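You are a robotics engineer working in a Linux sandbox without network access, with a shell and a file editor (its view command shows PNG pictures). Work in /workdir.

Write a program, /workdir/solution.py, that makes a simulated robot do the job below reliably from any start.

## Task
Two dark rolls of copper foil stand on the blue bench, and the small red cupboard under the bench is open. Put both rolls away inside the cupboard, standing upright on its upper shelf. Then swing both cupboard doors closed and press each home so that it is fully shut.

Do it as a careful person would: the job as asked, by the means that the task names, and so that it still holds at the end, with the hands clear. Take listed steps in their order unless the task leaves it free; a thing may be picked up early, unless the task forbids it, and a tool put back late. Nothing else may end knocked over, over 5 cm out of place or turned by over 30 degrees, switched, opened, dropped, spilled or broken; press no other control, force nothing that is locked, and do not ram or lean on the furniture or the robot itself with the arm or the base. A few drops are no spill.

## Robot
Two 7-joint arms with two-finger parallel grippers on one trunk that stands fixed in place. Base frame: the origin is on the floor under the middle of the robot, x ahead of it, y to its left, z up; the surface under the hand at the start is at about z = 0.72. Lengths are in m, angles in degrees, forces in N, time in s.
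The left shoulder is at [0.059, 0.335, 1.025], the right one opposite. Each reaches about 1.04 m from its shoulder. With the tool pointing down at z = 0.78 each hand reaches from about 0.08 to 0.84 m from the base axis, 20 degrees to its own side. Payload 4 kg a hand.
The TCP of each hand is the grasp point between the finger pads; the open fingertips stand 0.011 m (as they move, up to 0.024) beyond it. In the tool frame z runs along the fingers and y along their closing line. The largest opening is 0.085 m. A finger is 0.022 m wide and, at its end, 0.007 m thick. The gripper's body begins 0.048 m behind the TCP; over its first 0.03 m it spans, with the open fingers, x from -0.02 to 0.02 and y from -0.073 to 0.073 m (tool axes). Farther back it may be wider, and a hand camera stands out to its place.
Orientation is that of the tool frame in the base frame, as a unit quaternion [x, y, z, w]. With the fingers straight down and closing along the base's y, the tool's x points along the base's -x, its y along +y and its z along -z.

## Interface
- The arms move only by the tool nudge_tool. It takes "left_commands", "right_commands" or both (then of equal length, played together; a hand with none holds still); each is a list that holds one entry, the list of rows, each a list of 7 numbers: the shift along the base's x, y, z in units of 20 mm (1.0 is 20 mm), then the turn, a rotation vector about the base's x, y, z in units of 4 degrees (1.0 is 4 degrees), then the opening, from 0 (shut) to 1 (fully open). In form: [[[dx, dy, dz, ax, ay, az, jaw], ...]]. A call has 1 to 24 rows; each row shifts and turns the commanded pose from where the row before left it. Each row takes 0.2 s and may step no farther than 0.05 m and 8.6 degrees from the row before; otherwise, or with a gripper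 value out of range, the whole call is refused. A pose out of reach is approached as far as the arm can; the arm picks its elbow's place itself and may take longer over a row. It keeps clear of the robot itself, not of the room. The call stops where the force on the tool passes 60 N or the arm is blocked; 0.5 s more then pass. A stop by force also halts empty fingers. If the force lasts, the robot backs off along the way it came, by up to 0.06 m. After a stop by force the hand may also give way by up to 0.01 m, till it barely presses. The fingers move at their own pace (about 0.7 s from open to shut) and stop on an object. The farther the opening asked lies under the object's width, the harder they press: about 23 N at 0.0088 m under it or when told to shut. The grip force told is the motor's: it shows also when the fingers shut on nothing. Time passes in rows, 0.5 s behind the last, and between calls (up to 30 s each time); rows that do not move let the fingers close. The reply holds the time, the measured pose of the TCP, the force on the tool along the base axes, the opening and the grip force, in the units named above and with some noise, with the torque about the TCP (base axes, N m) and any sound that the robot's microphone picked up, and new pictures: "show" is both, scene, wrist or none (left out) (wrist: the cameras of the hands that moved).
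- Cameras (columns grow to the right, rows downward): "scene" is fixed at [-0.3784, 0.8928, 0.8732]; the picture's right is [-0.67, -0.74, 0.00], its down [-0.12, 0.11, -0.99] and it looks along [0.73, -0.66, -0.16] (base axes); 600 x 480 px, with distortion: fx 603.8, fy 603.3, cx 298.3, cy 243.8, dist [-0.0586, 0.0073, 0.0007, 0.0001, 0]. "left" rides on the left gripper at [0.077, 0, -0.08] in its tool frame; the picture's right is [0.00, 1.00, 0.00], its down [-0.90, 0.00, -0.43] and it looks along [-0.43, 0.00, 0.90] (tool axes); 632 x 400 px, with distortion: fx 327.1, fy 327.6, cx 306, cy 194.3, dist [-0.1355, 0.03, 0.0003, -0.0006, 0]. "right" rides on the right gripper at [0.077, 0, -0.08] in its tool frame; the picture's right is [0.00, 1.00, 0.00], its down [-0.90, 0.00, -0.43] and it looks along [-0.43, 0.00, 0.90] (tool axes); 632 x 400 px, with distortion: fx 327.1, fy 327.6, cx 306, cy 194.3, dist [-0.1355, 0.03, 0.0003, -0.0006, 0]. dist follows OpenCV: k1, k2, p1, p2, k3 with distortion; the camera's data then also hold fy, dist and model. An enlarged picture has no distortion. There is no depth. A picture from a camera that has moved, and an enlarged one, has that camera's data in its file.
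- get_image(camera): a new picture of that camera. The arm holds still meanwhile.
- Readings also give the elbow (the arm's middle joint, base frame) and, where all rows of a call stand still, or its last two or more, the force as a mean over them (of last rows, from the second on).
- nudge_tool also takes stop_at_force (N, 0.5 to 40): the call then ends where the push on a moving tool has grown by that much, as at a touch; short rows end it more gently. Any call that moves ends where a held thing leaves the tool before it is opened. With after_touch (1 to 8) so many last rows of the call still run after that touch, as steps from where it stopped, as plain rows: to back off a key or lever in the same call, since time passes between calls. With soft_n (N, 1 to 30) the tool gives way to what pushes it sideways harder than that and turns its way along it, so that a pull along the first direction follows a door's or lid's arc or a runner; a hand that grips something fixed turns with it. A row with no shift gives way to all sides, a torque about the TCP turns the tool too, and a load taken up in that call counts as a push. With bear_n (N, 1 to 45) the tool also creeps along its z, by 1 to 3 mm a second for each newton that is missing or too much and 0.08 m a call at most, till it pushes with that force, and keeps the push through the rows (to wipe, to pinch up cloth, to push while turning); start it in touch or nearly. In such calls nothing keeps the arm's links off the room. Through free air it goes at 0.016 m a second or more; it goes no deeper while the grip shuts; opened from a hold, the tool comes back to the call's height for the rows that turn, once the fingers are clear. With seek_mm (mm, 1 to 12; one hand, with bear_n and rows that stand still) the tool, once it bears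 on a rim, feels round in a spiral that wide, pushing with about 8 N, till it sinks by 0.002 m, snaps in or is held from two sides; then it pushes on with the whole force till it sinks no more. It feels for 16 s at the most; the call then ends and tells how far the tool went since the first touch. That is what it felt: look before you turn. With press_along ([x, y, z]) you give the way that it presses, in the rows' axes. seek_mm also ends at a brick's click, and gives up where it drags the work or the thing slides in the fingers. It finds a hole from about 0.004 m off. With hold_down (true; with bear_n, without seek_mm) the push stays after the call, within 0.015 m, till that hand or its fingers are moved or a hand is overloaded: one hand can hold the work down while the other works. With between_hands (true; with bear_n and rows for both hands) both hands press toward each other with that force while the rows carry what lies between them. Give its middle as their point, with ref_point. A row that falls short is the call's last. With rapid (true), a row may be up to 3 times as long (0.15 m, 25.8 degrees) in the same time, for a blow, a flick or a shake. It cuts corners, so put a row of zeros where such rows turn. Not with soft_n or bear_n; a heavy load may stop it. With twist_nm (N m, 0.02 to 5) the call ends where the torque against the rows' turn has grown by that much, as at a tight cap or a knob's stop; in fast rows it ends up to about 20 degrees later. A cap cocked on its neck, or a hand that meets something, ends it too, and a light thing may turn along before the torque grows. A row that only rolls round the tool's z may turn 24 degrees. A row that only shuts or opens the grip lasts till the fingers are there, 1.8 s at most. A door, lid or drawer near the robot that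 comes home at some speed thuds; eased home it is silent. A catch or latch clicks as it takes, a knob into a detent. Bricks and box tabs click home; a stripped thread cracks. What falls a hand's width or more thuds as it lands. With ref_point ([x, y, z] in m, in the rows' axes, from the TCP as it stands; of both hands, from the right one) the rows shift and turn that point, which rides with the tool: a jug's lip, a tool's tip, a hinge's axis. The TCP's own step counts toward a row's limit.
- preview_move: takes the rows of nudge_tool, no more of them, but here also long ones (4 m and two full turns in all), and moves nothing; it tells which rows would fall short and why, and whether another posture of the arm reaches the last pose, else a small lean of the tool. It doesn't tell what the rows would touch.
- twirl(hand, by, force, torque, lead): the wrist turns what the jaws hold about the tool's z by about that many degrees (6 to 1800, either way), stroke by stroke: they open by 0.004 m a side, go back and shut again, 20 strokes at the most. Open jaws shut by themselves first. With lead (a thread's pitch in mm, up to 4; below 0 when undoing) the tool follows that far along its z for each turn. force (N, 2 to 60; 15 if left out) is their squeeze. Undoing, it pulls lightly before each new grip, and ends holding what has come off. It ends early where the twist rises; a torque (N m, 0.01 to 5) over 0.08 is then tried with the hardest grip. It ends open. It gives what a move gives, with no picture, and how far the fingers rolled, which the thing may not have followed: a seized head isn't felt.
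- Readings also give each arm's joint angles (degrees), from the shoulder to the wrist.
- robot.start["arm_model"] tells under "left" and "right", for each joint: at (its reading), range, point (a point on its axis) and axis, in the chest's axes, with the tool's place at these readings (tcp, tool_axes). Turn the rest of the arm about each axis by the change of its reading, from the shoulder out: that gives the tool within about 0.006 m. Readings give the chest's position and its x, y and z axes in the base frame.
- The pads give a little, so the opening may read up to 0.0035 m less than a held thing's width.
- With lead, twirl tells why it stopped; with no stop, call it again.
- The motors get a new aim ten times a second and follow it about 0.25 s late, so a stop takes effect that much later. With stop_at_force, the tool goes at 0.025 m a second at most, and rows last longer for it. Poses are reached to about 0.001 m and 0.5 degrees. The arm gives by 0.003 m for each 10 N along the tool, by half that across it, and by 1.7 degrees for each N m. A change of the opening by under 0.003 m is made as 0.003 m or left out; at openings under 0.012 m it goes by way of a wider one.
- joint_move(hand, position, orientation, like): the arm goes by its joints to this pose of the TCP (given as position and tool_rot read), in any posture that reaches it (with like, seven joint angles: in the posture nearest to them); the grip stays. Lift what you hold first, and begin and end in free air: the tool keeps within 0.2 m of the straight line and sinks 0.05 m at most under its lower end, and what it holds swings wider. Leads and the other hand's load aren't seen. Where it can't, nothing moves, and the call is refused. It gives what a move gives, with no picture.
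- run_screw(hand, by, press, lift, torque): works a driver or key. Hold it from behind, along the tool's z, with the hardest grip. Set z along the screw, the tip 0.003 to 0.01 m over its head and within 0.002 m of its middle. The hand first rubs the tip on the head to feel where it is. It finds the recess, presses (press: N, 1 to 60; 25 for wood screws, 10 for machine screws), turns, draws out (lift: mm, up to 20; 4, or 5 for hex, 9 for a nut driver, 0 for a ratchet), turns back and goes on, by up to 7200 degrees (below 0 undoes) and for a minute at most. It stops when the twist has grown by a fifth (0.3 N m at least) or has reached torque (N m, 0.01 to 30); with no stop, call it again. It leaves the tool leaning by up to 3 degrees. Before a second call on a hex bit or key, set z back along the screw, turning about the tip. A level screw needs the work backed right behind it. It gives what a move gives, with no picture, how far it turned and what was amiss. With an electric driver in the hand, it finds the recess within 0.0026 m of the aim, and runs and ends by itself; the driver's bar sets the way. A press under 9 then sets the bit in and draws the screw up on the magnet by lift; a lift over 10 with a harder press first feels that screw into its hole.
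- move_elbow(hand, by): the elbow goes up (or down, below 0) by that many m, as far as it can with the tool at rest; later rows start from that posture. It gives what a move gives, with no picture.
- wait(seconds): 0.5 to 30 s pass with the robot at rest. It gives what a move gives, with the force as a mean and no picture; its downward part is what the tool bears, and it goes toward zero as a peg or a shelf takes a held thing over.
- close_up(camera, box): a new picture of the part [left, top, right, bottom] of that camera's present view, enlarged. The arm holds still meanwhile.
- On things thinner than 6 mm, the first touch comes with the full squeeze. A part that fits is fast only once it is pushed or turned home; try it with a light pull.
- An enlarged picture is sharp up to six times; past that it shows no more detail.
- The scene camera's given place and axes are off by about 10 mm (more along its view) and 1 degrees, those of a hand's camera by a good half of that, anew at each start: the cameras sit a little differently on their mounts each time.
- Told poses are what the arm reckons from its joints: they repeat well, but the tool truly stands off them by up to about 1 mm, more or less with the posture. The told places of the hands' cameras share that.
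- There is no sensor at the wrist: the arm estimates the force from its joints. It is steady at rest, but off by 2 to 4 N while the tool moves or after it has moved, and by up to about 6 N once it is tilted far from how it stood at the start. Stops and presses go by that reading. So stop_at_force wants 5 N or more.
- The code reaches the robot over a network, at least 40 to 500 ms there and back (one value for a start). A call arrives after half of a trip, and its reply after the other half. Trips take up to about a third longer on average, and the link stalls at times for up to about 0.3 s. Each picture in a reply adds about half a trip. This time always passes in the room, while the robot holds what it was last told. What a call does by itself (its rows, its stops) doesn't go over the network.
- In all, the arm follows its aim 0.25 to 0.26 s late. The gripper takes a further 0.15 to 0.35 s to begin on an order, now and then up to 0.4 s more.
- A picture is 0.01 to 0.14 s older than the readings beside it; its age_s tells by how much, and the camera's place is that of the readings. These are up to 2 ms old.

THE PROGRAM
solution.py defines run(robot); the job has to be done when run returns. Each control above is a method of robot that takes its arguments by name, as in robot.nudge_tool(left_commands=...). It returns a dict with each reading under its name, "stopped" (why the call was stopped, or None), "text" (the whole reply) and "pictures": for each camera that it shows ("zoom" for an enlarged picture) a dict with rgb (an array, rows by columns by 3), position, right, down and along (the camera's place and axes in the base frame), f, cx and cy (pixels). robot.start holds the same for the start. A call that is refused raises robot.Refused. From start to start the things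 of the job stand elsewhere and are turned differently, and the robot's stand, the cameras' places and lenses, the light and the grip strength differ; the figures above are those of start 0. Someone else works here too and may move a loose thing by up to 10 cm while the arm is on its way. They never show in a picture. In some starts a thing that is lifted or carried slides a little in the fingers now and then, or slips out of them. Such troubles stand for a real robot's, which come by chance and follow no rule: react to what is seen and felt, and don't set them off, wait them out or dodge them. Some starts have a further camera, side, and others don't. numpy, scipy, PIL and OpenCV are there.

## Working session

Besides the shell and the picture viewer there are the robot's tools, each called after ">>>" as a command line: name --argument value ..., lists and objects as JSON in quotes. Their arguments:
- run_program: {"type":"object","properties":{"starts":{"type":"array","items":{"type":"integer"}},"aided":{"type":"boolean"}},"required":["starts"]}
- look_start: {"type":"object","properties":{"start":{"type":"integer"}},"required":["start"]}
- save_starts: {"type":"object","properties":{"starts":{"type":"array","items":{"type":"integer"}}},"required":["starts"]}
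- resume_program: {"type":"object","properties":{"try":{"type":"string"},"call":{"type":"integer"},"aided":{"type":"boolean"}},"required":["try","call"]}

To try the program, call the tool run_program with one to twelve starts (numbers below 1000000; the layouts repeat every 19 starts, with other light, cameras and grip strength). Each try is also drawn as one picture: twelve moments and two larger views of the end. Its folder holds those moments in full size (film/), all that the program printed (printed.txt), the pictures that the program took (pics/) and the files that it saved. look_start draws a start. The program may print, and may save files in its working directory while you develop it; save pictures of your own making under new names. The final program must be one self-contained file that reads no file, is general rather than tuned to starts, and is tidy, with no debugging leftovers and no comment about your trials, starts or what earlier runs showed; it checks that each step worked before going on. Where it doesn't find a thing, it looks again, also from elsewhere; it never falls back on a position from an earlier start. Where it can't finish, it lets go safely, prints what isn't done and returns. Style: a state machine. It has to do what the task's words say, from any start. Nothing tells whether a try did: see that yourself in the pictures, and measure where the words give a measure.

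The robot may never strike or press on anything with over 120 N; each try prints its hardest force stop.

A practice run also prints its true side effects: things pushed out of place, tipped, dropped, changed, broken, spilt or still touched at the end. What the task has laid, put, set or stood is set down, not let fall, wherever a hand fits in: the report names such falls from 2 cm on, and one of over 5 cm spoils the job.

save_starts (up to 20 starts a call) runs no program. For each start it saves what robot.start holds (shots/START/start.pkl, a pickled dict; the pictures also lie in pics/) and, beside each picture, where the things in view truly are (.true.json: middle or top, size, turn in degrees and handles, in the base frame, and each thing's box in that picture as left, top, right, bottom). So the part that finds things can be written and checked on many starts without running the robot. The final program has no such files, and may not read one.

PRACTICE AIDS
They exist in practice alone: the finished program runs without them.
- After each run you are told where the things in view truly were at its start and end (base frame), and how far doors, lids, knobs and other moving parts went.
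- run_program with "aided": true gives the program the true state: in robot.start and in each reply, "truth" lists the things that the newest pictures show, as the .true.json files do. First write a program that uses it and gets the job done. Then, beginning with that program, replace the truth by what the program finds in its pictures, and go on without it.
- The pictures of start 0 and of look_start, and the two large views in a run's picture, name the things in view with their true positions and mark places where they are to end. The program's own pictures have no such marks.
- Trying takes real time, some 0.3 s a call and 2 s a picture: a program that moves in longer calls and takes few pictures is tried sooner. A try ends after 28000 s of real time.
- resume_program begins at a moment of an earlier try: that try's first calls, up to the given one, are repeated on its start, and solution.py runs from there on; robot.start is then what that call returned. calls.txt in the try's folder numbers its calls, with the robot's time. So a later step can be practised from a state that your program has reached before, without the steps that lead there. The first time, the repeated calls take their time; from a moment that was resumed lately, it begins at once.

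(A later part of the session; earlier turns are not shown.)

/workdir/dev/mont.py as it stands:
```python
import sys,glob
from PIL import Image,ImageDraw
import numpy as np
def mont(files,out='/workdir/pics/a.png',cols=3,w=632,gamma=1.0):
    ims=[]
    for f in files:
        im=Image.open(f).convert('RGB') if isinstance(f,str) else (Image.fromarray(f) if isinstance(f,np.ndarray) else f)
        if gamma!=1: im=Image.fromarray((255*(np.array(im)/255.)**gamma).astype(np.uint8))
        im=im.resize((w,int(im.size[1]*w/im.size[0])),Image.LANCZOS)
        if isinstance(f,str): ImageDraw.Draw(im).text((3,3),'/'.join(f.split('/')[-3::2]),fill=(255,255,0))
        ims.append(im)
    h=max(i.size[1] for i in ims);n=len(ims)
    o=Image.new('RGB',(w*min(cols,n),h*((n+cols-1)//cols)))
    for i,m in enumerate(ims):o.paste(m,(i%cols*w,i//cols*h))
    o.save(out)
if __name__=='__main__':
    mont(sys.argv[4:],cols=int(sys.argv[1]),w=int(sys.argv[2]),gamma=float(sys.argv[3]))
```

View /workdir/pics/a.png

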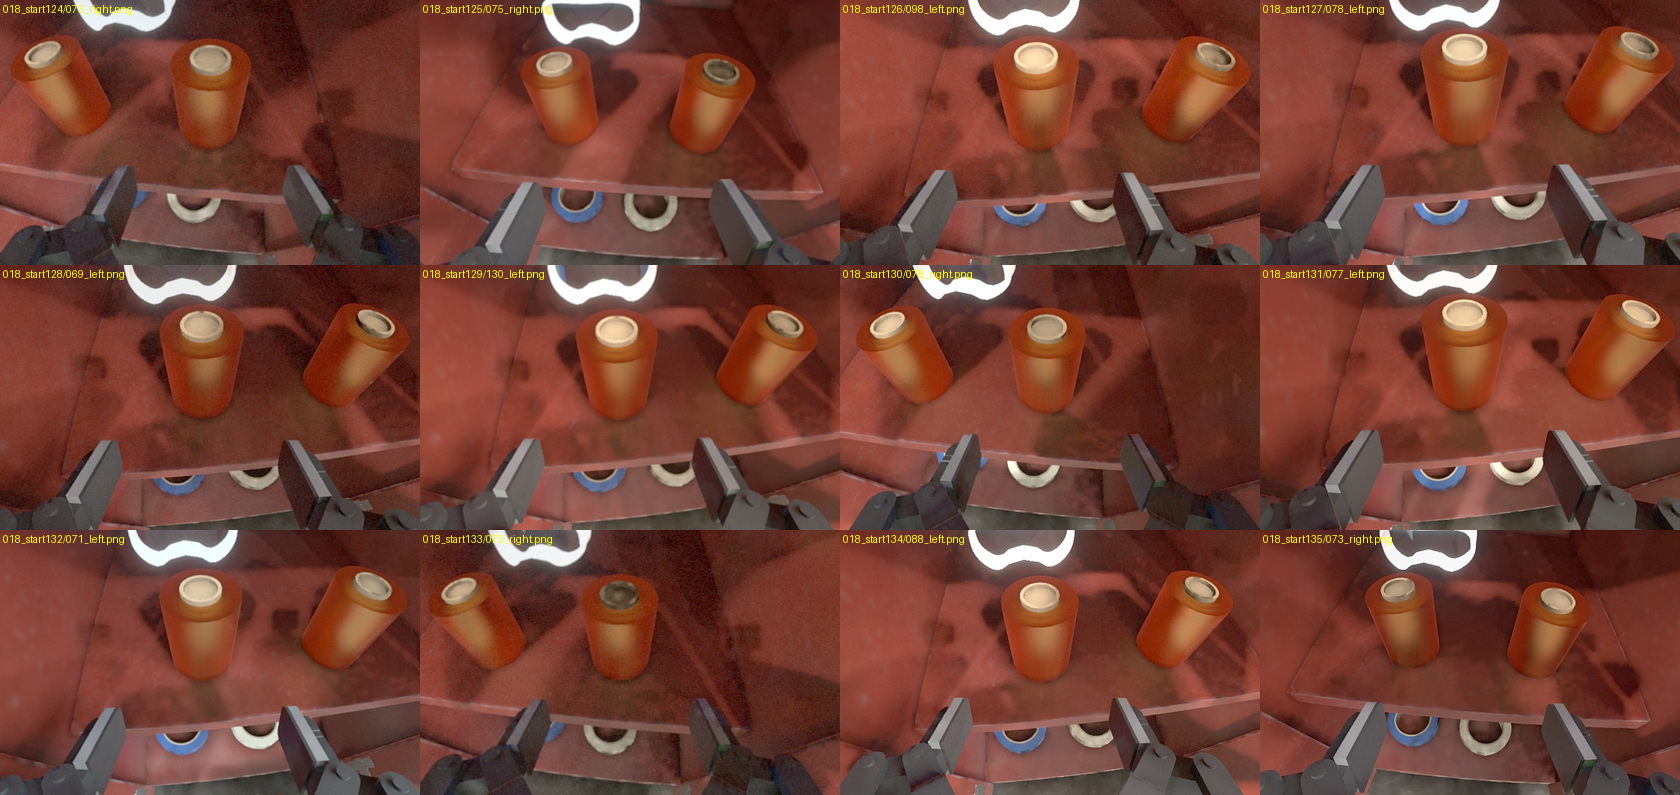

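>>> run_program --starts '[136,137,138,139,140,141,142]'

```text
start 136: the program ran to its end; ended at 241 s after 81 calls; force stops 0; side effects: none; picture: runs/019_start136/film.png
truly, at the start (base frame, m): roll of copper foil middle [0.679, 0.151, 0.762], turned -19.0 degrees; roll of copper foil middle [0.632, -0.116, 0.762], turned -41.0 degrees; left red cupboard door middle [0.533, 0.222, 0.341], turned to 100.0 degrees (shut 0.0, open 105.0); right red cupboard door middle [0.533, -0.182, 0.341], turned to 100.0 degrees (shut 0.0, open 105.0)
truly, at the end (base frame, m): left red cupboard door middle [0.639, 0.117, 0.341], turned to -0.0 degrees (shut 0.0, open 105.0); right red cupboard door middle [0.639, -0.077, 0.341], turned to -0.0 degrees (shut 0.0, open 105.0); trimmed flask shell middle [0.712, 0.856, 0.903], turned 60.0 degrees
truly, parts that move: left red cupboard door turns from 0 (shut) to 105 (open) degrees: 100 at the start, -0 to 100 on the way, -0 at the end; right red cupboard door turns from 0 (shut) to 105 (open) degrees: 100 at the start, 0 to 100 on the way, -0 at the end; bench scale tare button slides from 0 (shut) to 2 (open) mm: -0 at the start, -0 to -0 on the way, -0 at the end; stop button of the foil press slides from 0 (shut) to 6 (open) mm: -0 at the start, -0 to -0 on the way, -0 at the end; stamp button of the foil press slides from 0 (shut) to 6 (open) mm: -0 at the start, -0 to -0 on the way, -0 at the end; dwell switch of the foil press turns from 0 (shut) to 90 (open) degrees: 0 at the start, 0 to 0 on the way, 0 at the end; heat switch of the foil press turns from 0 (shut) to 90 (open) degrees: 90 at the start, 90 to 90 on the way, 90 at the end; power switch of the foil press turns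 from 0 (shut) to 90 (open) degrees: 90 at the start, 90 to 90 on the way, 90 at the end
Both rolls stowed, both doors shut.

start 137: the program ran to its end; ended at 242 s after 81 calls; force stops 0; side effects: none; picture: runs/019_start137/film.png
truly, at the start (base frame, m): roll of copper foil middle [0.684, 0.173, 0.762], turned -11.0 degrees; roll of copper foil middle [0.738, 0.08, 0.762], turned 89.0 degrees; left red cupboard door middle [0.533, 0.172, 0.341], turned to 100.0 degrees (shut 0.0, open 105.0); right red cupboard door middle [0.533, -0.232, 0.341], turned to 100.0 degrees (shut 0.0, open 105.0); bench scale tare button middle [0.854, -0.345, 0.739], slid to -0.0 (shut 0.0, open 0.002); pliers middle [0.922, -0.133, 0.728], turned 5.0 degrees; bench scale middle [0.94, -0.29, 0.729], turned -90.0 degrees; untrimmed flask shell middle [0.902, -0.563, 0.903], turned -110.0 degrees
truly, at the end (base frame, m): roll of copper foil middle [0.728, 0.034, 0.394], turned -15.0 degrees; roll of copper foil middle [0.727, -0.104, 0.394], turned 79.0 degrees; left red cupboard door middle [0.639, 0.067, 0.341], turned to -0.0 degrees (shut 0.0, open 105.0); right red cupboard door middle [0.639, -0.127, 0.341], turned to -0.0 degrees (shut 0.0, open 105.0); trimmed flask shell middle [0.712, 0.806, 0.903], turned 60.0 degrees
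truly, parts that move: left red cupboard door turns from 0 (shut) to 105 (open) degrees: 100 at the start, -0 to 100 on the way, -0 at the end; right red cupboard door turns from 0 (shut) to 105 (open) degrees: 100 at the start, 0 to 100 on the way, -0 at the end; bench scale tare button slides from 0 (shut) to 2 (open) mm: -0 at the start, -0 to -0 on the way, -0 at the end; power switch of the foil press turns from 0 (shut) to 90 (open) degrees: 90 at the start, 90 to 90 on the way, 90 at the end; heat switch of the foil press turns from 0 (shut) to 90 (open) degrees: 90 at the start, 90 to 90 on the way, 90 at the end; dwell switch of the foil press turns from 0 (shut) to 90 (open) degrees: 0 at the start, 0 to 0 on the way, 0 at the end; stamp button of the foil press slides from 0 (shut) to 6 (open) mm: -0 at the start, -0 to -0 on the way, -0 at the end
Both rolls stowed, both doors shut.

start 138: the program ran to its end; ended at 285 s after 102 calls; force stops 0; side effects: none; picture: runs/019_start138/film.png
truly, at the start (base frame, m): roll of copper foil middle [0.735, 0.256, 0.762], turned -170.0 degrees; roll of copper foil middle [0.684, -0.205, 0.762], turned -135.0 degrees; left red cupboard door middle [0.533, 0.222, 0.341], turned to 100.0 degrees (shut 0.0, open 105.0); right red cupboard door middle [0.533, -0.182, 0.341], turned to 100.0 degrees (shut 0.0, open 105.0); bench scale tare button middle [0.854, -0.295, 0.739], slid to -0.0 (shut 0.0, open 0.002); trimmed flask shell middle [0.712, 0.856, 0.903], turned 60.0 degrees; untrimmed flask shell middle [0.902, -0.513, 0.903], turned -110.0 degrees; bench scale middle [0.94, -0.24, 0.729], turned -90.0 degrees; gasket ring middle [0.605, 0.965, 0.723]; pliers middle [0.922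, -0.083, 0.728], turned 5.0 degrees
truly, at the end (base frame, m): left red cupboard door middle [0.639, 0.117, 0.341], turned to -0.0 degrees (shut 0.0, open 105.0); right red cupboard door middle [0.639, -0.077, 0.341], turned to -0.0 degrees (shut 0.0, open 105.0); trimmed flask shell middle [0.712, 0.856, 0.903], turned 60.0 degrees
truly, parts that move: left red cupboard door turns from 0 (shut) to 105 (open) degrees: 100 at the start, -0 to 100 on the way, -0 at the end; right red cupboard door turns from 0 (shut) to 105 (open) degrees: 100 at the start, 0 to 100 on the way, -0 at the end; bench scale tare button slides from 0 (shut) to 2 (open) mm: -0 at the start, -0 to -0 on the way, -0 at the end; stop button of the foil press slides from 0 (shut) to 6 (open) mm: -0 at the start, -0 to -0 on the way, -0 at the end; stamp button of the foil press slides from 0 (shut) to 6 (open) mm: -0 at the start, -0 to -0 on the way, -0 at the end; dwell switch of the foil press turns from 0 (shut) to 90 (open) degrees: 0 at the start, 0 to 0 on the way, 0 at the end; power switch of the foil press turns from 0 (shut) to 90 (open) degrees: 90 at the start, 90 to 90 on the way, 90 at the end; heat switch of the foil press turns from 0 (shut) to 90 (open) degrees: 90 at the start, 90 to 90 on the way, 90 at the end
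Both rolls stowed, both doors shut.

start 139: the program ran to its end; ended at 231 s after 86 calls; force stops 0; side effects: none; picture: runs/019_start139/film.png
truly, at the start (base frame, m): roll of copper foil middle [0.652, 0.096, 0.762], turned -150.0 degrees; roll of copper foil middle [0.784, -0.407, 0.762], turned 92.0 degrees; left red cupboard door middle [0.533, 0.122, 0.341], turned to 100.0 degrees (shut 0.0, open 105.0); right red cupboard door middle [0.533, -0.282, 0.341], turned to 100.0 degrees (shut 0.0, open 105.0); gasket ring middle [0.875, 0.1, 0.728]; untrimmed flask shell middle [0.902, -0.613, 0.903], turned -110.0 degrees; gasket ring middle [0.872, 0.02, 0.727]; gasket pick middle [0.857, 0.248, 0.728], turned -86.0 degrees; sprue middle [0.91, -0.59, 1.102], turned -110.0 degrees; gasket ring middle [0.879, -0.058, 0.727]; gasket tray middle [0.915, 0.02, 0.731], turned -90.0 degrees; bench scale middle [0.94, -0.34, 0.729], turned -90.0 degrees; gasket ring middle [0.955, 0.094, 0.728]; gasket ring middle [0.951, 0.014, 0.727]
truly, at the end (base frame, m): roll of copper foil middle [0.732, -0.01, 0.394], turned -150.0 degrees; roll of copper foil middle [0.73, -0.149, 0.394], turned 107.0 degrees; left red cupboard door middle [0.639, 0.017, 0.341], turned to -0.0 degrees (shut 0.0, open 105.0); right red cupboard door middle [0.639, -0.177, 0.341], turned to -0.0 degrees (shut 0.0, open 105.0); trimmed flask shell middle [0.712, 0.756, 0.903], turned 60.0 degrees
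truly, parts that move: left red cupboard door turns from 0 (shut) to 105 (open) degrees: 100 at the start, -0 to 100 on the way, -0 at the end; right red cupboard door turns from 0 (shut) to 105 (open) degrees: 100 at the start, 0 to 100 on the way, -0 at the end; bench scale tare button slides from 0 (shut) to 2 (open) mm: -0 at the start, -0 to -0 on the way, -0 at the end; power switch of the foil press turns from 0 (shut) to 90 (open) degrees: 90 at the start, 90 to 90 on the way, 90 at the end; heat switch of the foil press turns from 0 (shut) to 90 (open) degrees: 90 at the start, 90 to 90 on the way, 90 at the end; dwell switch of the foil press turns from 0 (shut) to 90 (open) degrees: 0 at the start, 0 to 0 on the way, 0 at the end; stamp button of the foil press slides from 0 (shut) to 6 (open) mm: -0 at the start, -0 to -0 on the way, -0 at the end; stop button of the foil press slides from 0 (shut) to 6 (open) mm: -0 at the start, -0 to -0 on the way, -0 at the end
Both rolls stowed, both doors shut.

start 140: the program ran to its end; ended at 261 s after 86 calls; force stops 0; side effects: none; picture: runs/019_start140/film.png
truly, at the start (base frame, m): roll of copper foil middle [0.604, 0.008, 0.762], turned 88.0 degrees; roll of copper foil middle [0.755, 0.115, 0.762], turned 63.0 degrees; left red cupboard door middle [0.533, 0.222, 0.341], turned to 100.0 degrees (shut 0.0, open 105.0); right red cupboard door middle [0.533, -0.182, 0.341], turned to 100.0 degrees (shut 0.0, open 105.0); gasket ring middle [0.875, 0.2, 0.728]; gasket pick middle [0.857, 0.348, 0.728], turned -86.0 degrees; gasket ring middle [0.872, 0.12, 0.727]; gasket tray middle [0.915, 0.12, 0.731], turned -90.0 degrees; gasket ring middle [0.879, 0.042, 0.727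]; gasket ring middle [0.955, 0.194, 0.728]; gasket ring middle [0.951, 0.114, 0.727]
truly, at the end (base frame, m): roll of copper foil middle [0.73, -0.05, 0.394], turned 75.0 degrees; roll of copper foil middle [0.732, 0.091, 0.394], turned 60.0 degrees; left red cupboard door middle [0.639, 0.117, 0.341], turned to -0.0 degrees (shut 0.0, open 105.0); right red cupboard door middle [0.639, -0.077, 0.341], turned to -0.0 degrees (shut 0.0, open 105.0); trimmed flask shell middle [0.712, 0.856, 0.903], turned 60.0 degrees
truly, parts that move: left red cupboard door turns from 0 (shut) to 105 (open) degrees: 100 at the start, -0 to 100 on the way, -0 at the end; right red cupboard door turns from 0 (shut) to 105 (open) degrees: 100 at the start, 0 to 100 on the way, -0 at the end; bench scale tare button slides from 0 (shut) to 2 (open) mm: -0 at the start, -0 to -0 on the way, -0 at the end; dwell switch of the foil press turns from 0 (shut) to 90 (open) degrees: 0 at the start, 0 to 0 on the way, 0 at the end; stamp button of the foil press slides from 0 (shut) to 6 (open) mm: -0 at the start, -0 to -0 on the way, -0 at the end; stop button of the foil press slides from 0 (shut) to 6 (open) mm: -0 at the start, -0 to -0 on the way, -0 at the end; heat switch of the foil press turns from 0 (shut) to 90 (open) degrees: 90 at the start, 90 to 90 on the way, 90 at the end; power switch of the foil press turns from 0 (shut) to 90 (open) degrees: 90 at the start, 90 to 90 on the way, 90 at the end
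Both rolls stowed, both doors shut.

start 141: the program ran to its end; ended at 231 s after 80 calls; force stops 0; side effects: none; picture: runs/019_start141/film.png
truly, at the start (base frame, m): roll of copper foil middle [0.688, 0.174, 0.762], turned -58.0 degrees; roll of copper foil middle [0.61, -0.129, 0.762], turned -66.0 degrees; left red cupboard door middle [0.483, 0.172, 0.341], turned to 100.0 degrees (shut 0.0, open 105.0); right red cupboard door middle [0.483, -0.232, 0.341], turned to 100.0 degrees (shut 0.0, open 105.0); bench scale tare button middle [0.804, -0.345, 0.739], slid to -0.0 (shut 0.0, open 0.002); bench scale middle [0.89, -0.29, 0.729], turned -90.0 degrees; untrimmed flask shell middle [0.852, -0.563, 0.903], turned -110.0 degrees; pliers middle [0.872, -0.133, 0.728], turned 5.0 degrees; gasket ring middle [0.825, 0.15, 0.728]; gasket ring middle [0.822, 0.07, 0.727]; gasket pick middle [0.807, 0.298, 0.728], turned -86.0 degrees; gasket ring middle [0.829, -0.008, 0.727]; gasket tray middle [0.865, 0.07, 0.731], turned -90.0 degrees
truly, at the end (base frame, m): left red cupboard door middle [0.589, 0.067, 0.341], turned to -0.0 degrees (shut 0.0, open 105.0); right red cupboard door middle [0.589, -0.127, 0.341], turned to -0.0 degrees (shut 0.0, open 105.0); trimmed flask shell middle [0.662, 0.806, 0.903], turned 60.0 degrees; untrimmed flask shell middle [0.852, -0.563, 0.903], turned -110.0 degrees
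truly, parts that move: left red cupboard door turns from 0 (shut) to 105 (open) degrees: 100 at the start, -0 to 100 on the way, -0 at the end; right red cupboard door turns from 0 (shut) to 105 (open) degrees: 100 at the start, 0 to 100 on the way, -0 at the end; bench scale tare button slides from 0 (shut) to 2 (open) mm: -0 at the start, -0 to -0 on the way, -0 at the end; stop button of the foil press slides from 0 (shut) to 6 (open) mm: -0 at the start, -0 to -0 on the way, -0 at the end; stamp button of the foil press slides from 0 (shut) to 6 (open) mm: -0 at the start, -0 to -0 on the way, -0 at the end; dwell switch of the foil press turns from 0 (shut) to 90 (open) degrees: 0 at the start, 0 to 0 on the way, 0 at the end; heat switch of the foil press turns from 0 (shut) to 90 (open) degrees: 90 at the start, 90 to 90 on the way, 90 at the end; power switch of the foil press turns from 0 (shut) to 90 (open) degrees: 90 at the start, 90 to 90 on the way, 90 at the end
Both rolls stowed, both doors shut.

start 142: the program ran to its end; ended at 242 s after 81 calls; force stops 0; side effects: none; picture: runs/019_start142/film.png
truly, at the start (base frame, m): roll of copper foil middle [0.654, 0.06, 0.762], turned -103.0 degrees; roll of copper foil middle [0.538, -0.044, 0.762], turned 145.0 degrees; left red cupboard door middle [0.483, 0.222, 0.341], turned to 100.0 degrees (shut 0.0, open 105.0); right red cupboard door middle [0.483, -0.182, 0.341], turned to 100.0 degrees (shut 0.0, open 105.0); gasket ring middle [0.825, 0.2, 0.728]; gasket pick middle [0.807, 0.348, 0.728], turned -86.0 degrees; gasket ring middle [0.822, 0.12, 0.727]; gasket tray middle [0.865, 0.12, 0.731], turned -90.0 degrees; gasket ring middle [0.829, 0.042, 0.727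]; gasket ring middle [0.905, 0.194, 0.728]; gasket ring middle [0.901, 0.114, 0.727]; bench scale tare button middle [0.804, -0.295, 0.739], slid to -0.0 (shut 0.0, open 0.002); power switch of the foil press middle [0.984, 0.205, 0.785], turned to 90.0 degrees (shut 0.0, open 90.0)
truly, at the end (base frame, m): roll of copper foil middle [0.684, 0.089, 0.394], turned -100.0 degrees; roll of copper foil middle [0.68, -0.051, 0.394], turned 139.0 degrees; left red cupboard door middle [0.589, 0.117, 0.341], turned to -0.0 degrees (shut 0.0, open 105.0); right red cupboard door middle [0.589, -0.077, 0.341], turned to -0.0 degrees (shut 0.0, open 105.0); sprue middle [0.86, -0.49, 1.102], turned -110.0 degrees; untrimmed flask shell middle [0.852, -0.513, 0.903], turned -110.0 degrees
truly, parts that move: left red cupboard door turns from 0 (shut) to 105 (open) degrees: 100 at the start, -0 to 100 on the way, -0 at the end; right red cupboard door turns from 0 (shut) to 105 (open) degrees: 100 at the start, 0 to 100 on the way, -0 at the end; bench scale tare button slides from 0 (shut) to 2 (open) mm: -0 at the start, -0 to -0 on the way, -0 at the end; power switch of the foil press turns from 0 (shut) to 90 (open) degrees: 90 at the start, 90 to 90 on the way, 90 at the end; dwell switch of the foil press turns from 0 (shut) to 90 (open) degrees: 0 at the start, 0 to 0 on the way, 0 at the end; stamp button of the foil press slides from 0 (shut) to 6 (open) mm: -0 at the start, -0 to -0 on the way, -0 at the end; heat switch of the foil press turns from 0 (shut) to 90 (open) degrees: 90 at the start, 90 to 90 on the way, 90 at the end; stop button of the foil press slides from 0 (shut) to 6 (open) mm: -0 at the start, -0 to -0 on the way, -0 at the end
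Both rolls stowed, both doors shut.
```

```bash
cd /workdir && python3 - <<'E'
import sys,glob
sys.path.insert(0,'/workdir/dev')
from mont import mont
fs=[sorted(glob.glob(d+'/pics/*.png'))[-3] for d in sorted(glob.glob('/workdir/runs/019*'))]+[sorted(glob.glob('/workdir/runs/019_start142/film/*'))[-1]]
mont(fs,cols=4,w=380,gamma=0.7)
E
cd dev; OMP_NUM_THREADS=1 python3 t_events.py 019; cd ..; md5sum solution.py runs/019_start142/solution.py runs/018_start124/solution.py; grep -nE "^(import|from) " solution.py; grep -niE "start [0-9]|trial|debug|earlier run" solution.py
```

```text
136 g-1 e0 s0 g-1 e-1 s-1
137 g-1 e-1 s-1 g0 e-1 s-1
138 g0 e-16 e-16 g0 e0 s-1 g0 e-1 s-1
139 g-1 e-1 s-1 g-1 e0 s0
140 moved70 g0 e-1 s-1 g-2 e0 s-3
141 g-1 e-1 s-1 g0 e0 s0
142 g-1 e-1 s-5 g0 e0 s0
2d33d7cfeae39a2964b2847a79a8816d  solution.py
2d33d7cfeae39a2964b2847a79a8816d  runs/019_start142/solution.py
2d33d7cfeae39a2964b2847a79a8816d  runs/018_start124/solution.py
7:import itertools
8:from collections import Counter
9:from dataclasses import dataclass, replace
10:from enum import Enum, auto
12:import cv2
13:import numpy as np
14:from scipy.ndimage import map_coordinates
15:from scipy.optimize import minimize
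16:from scipy.spatial.transform import Rotation
```

View /workdir/pics/a.png

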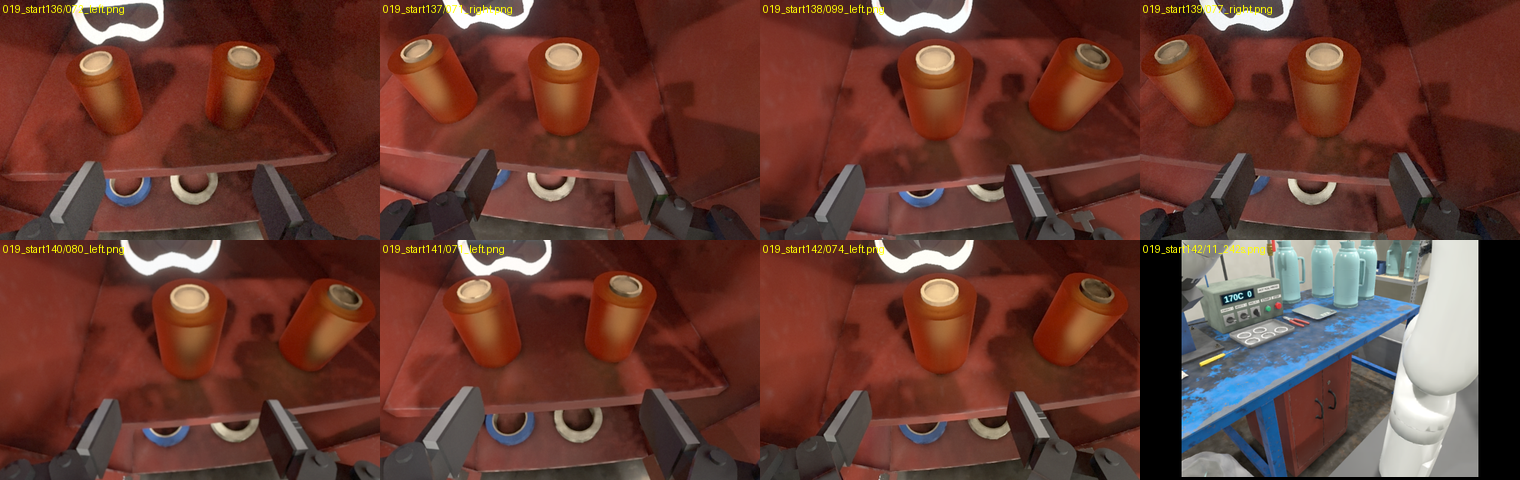

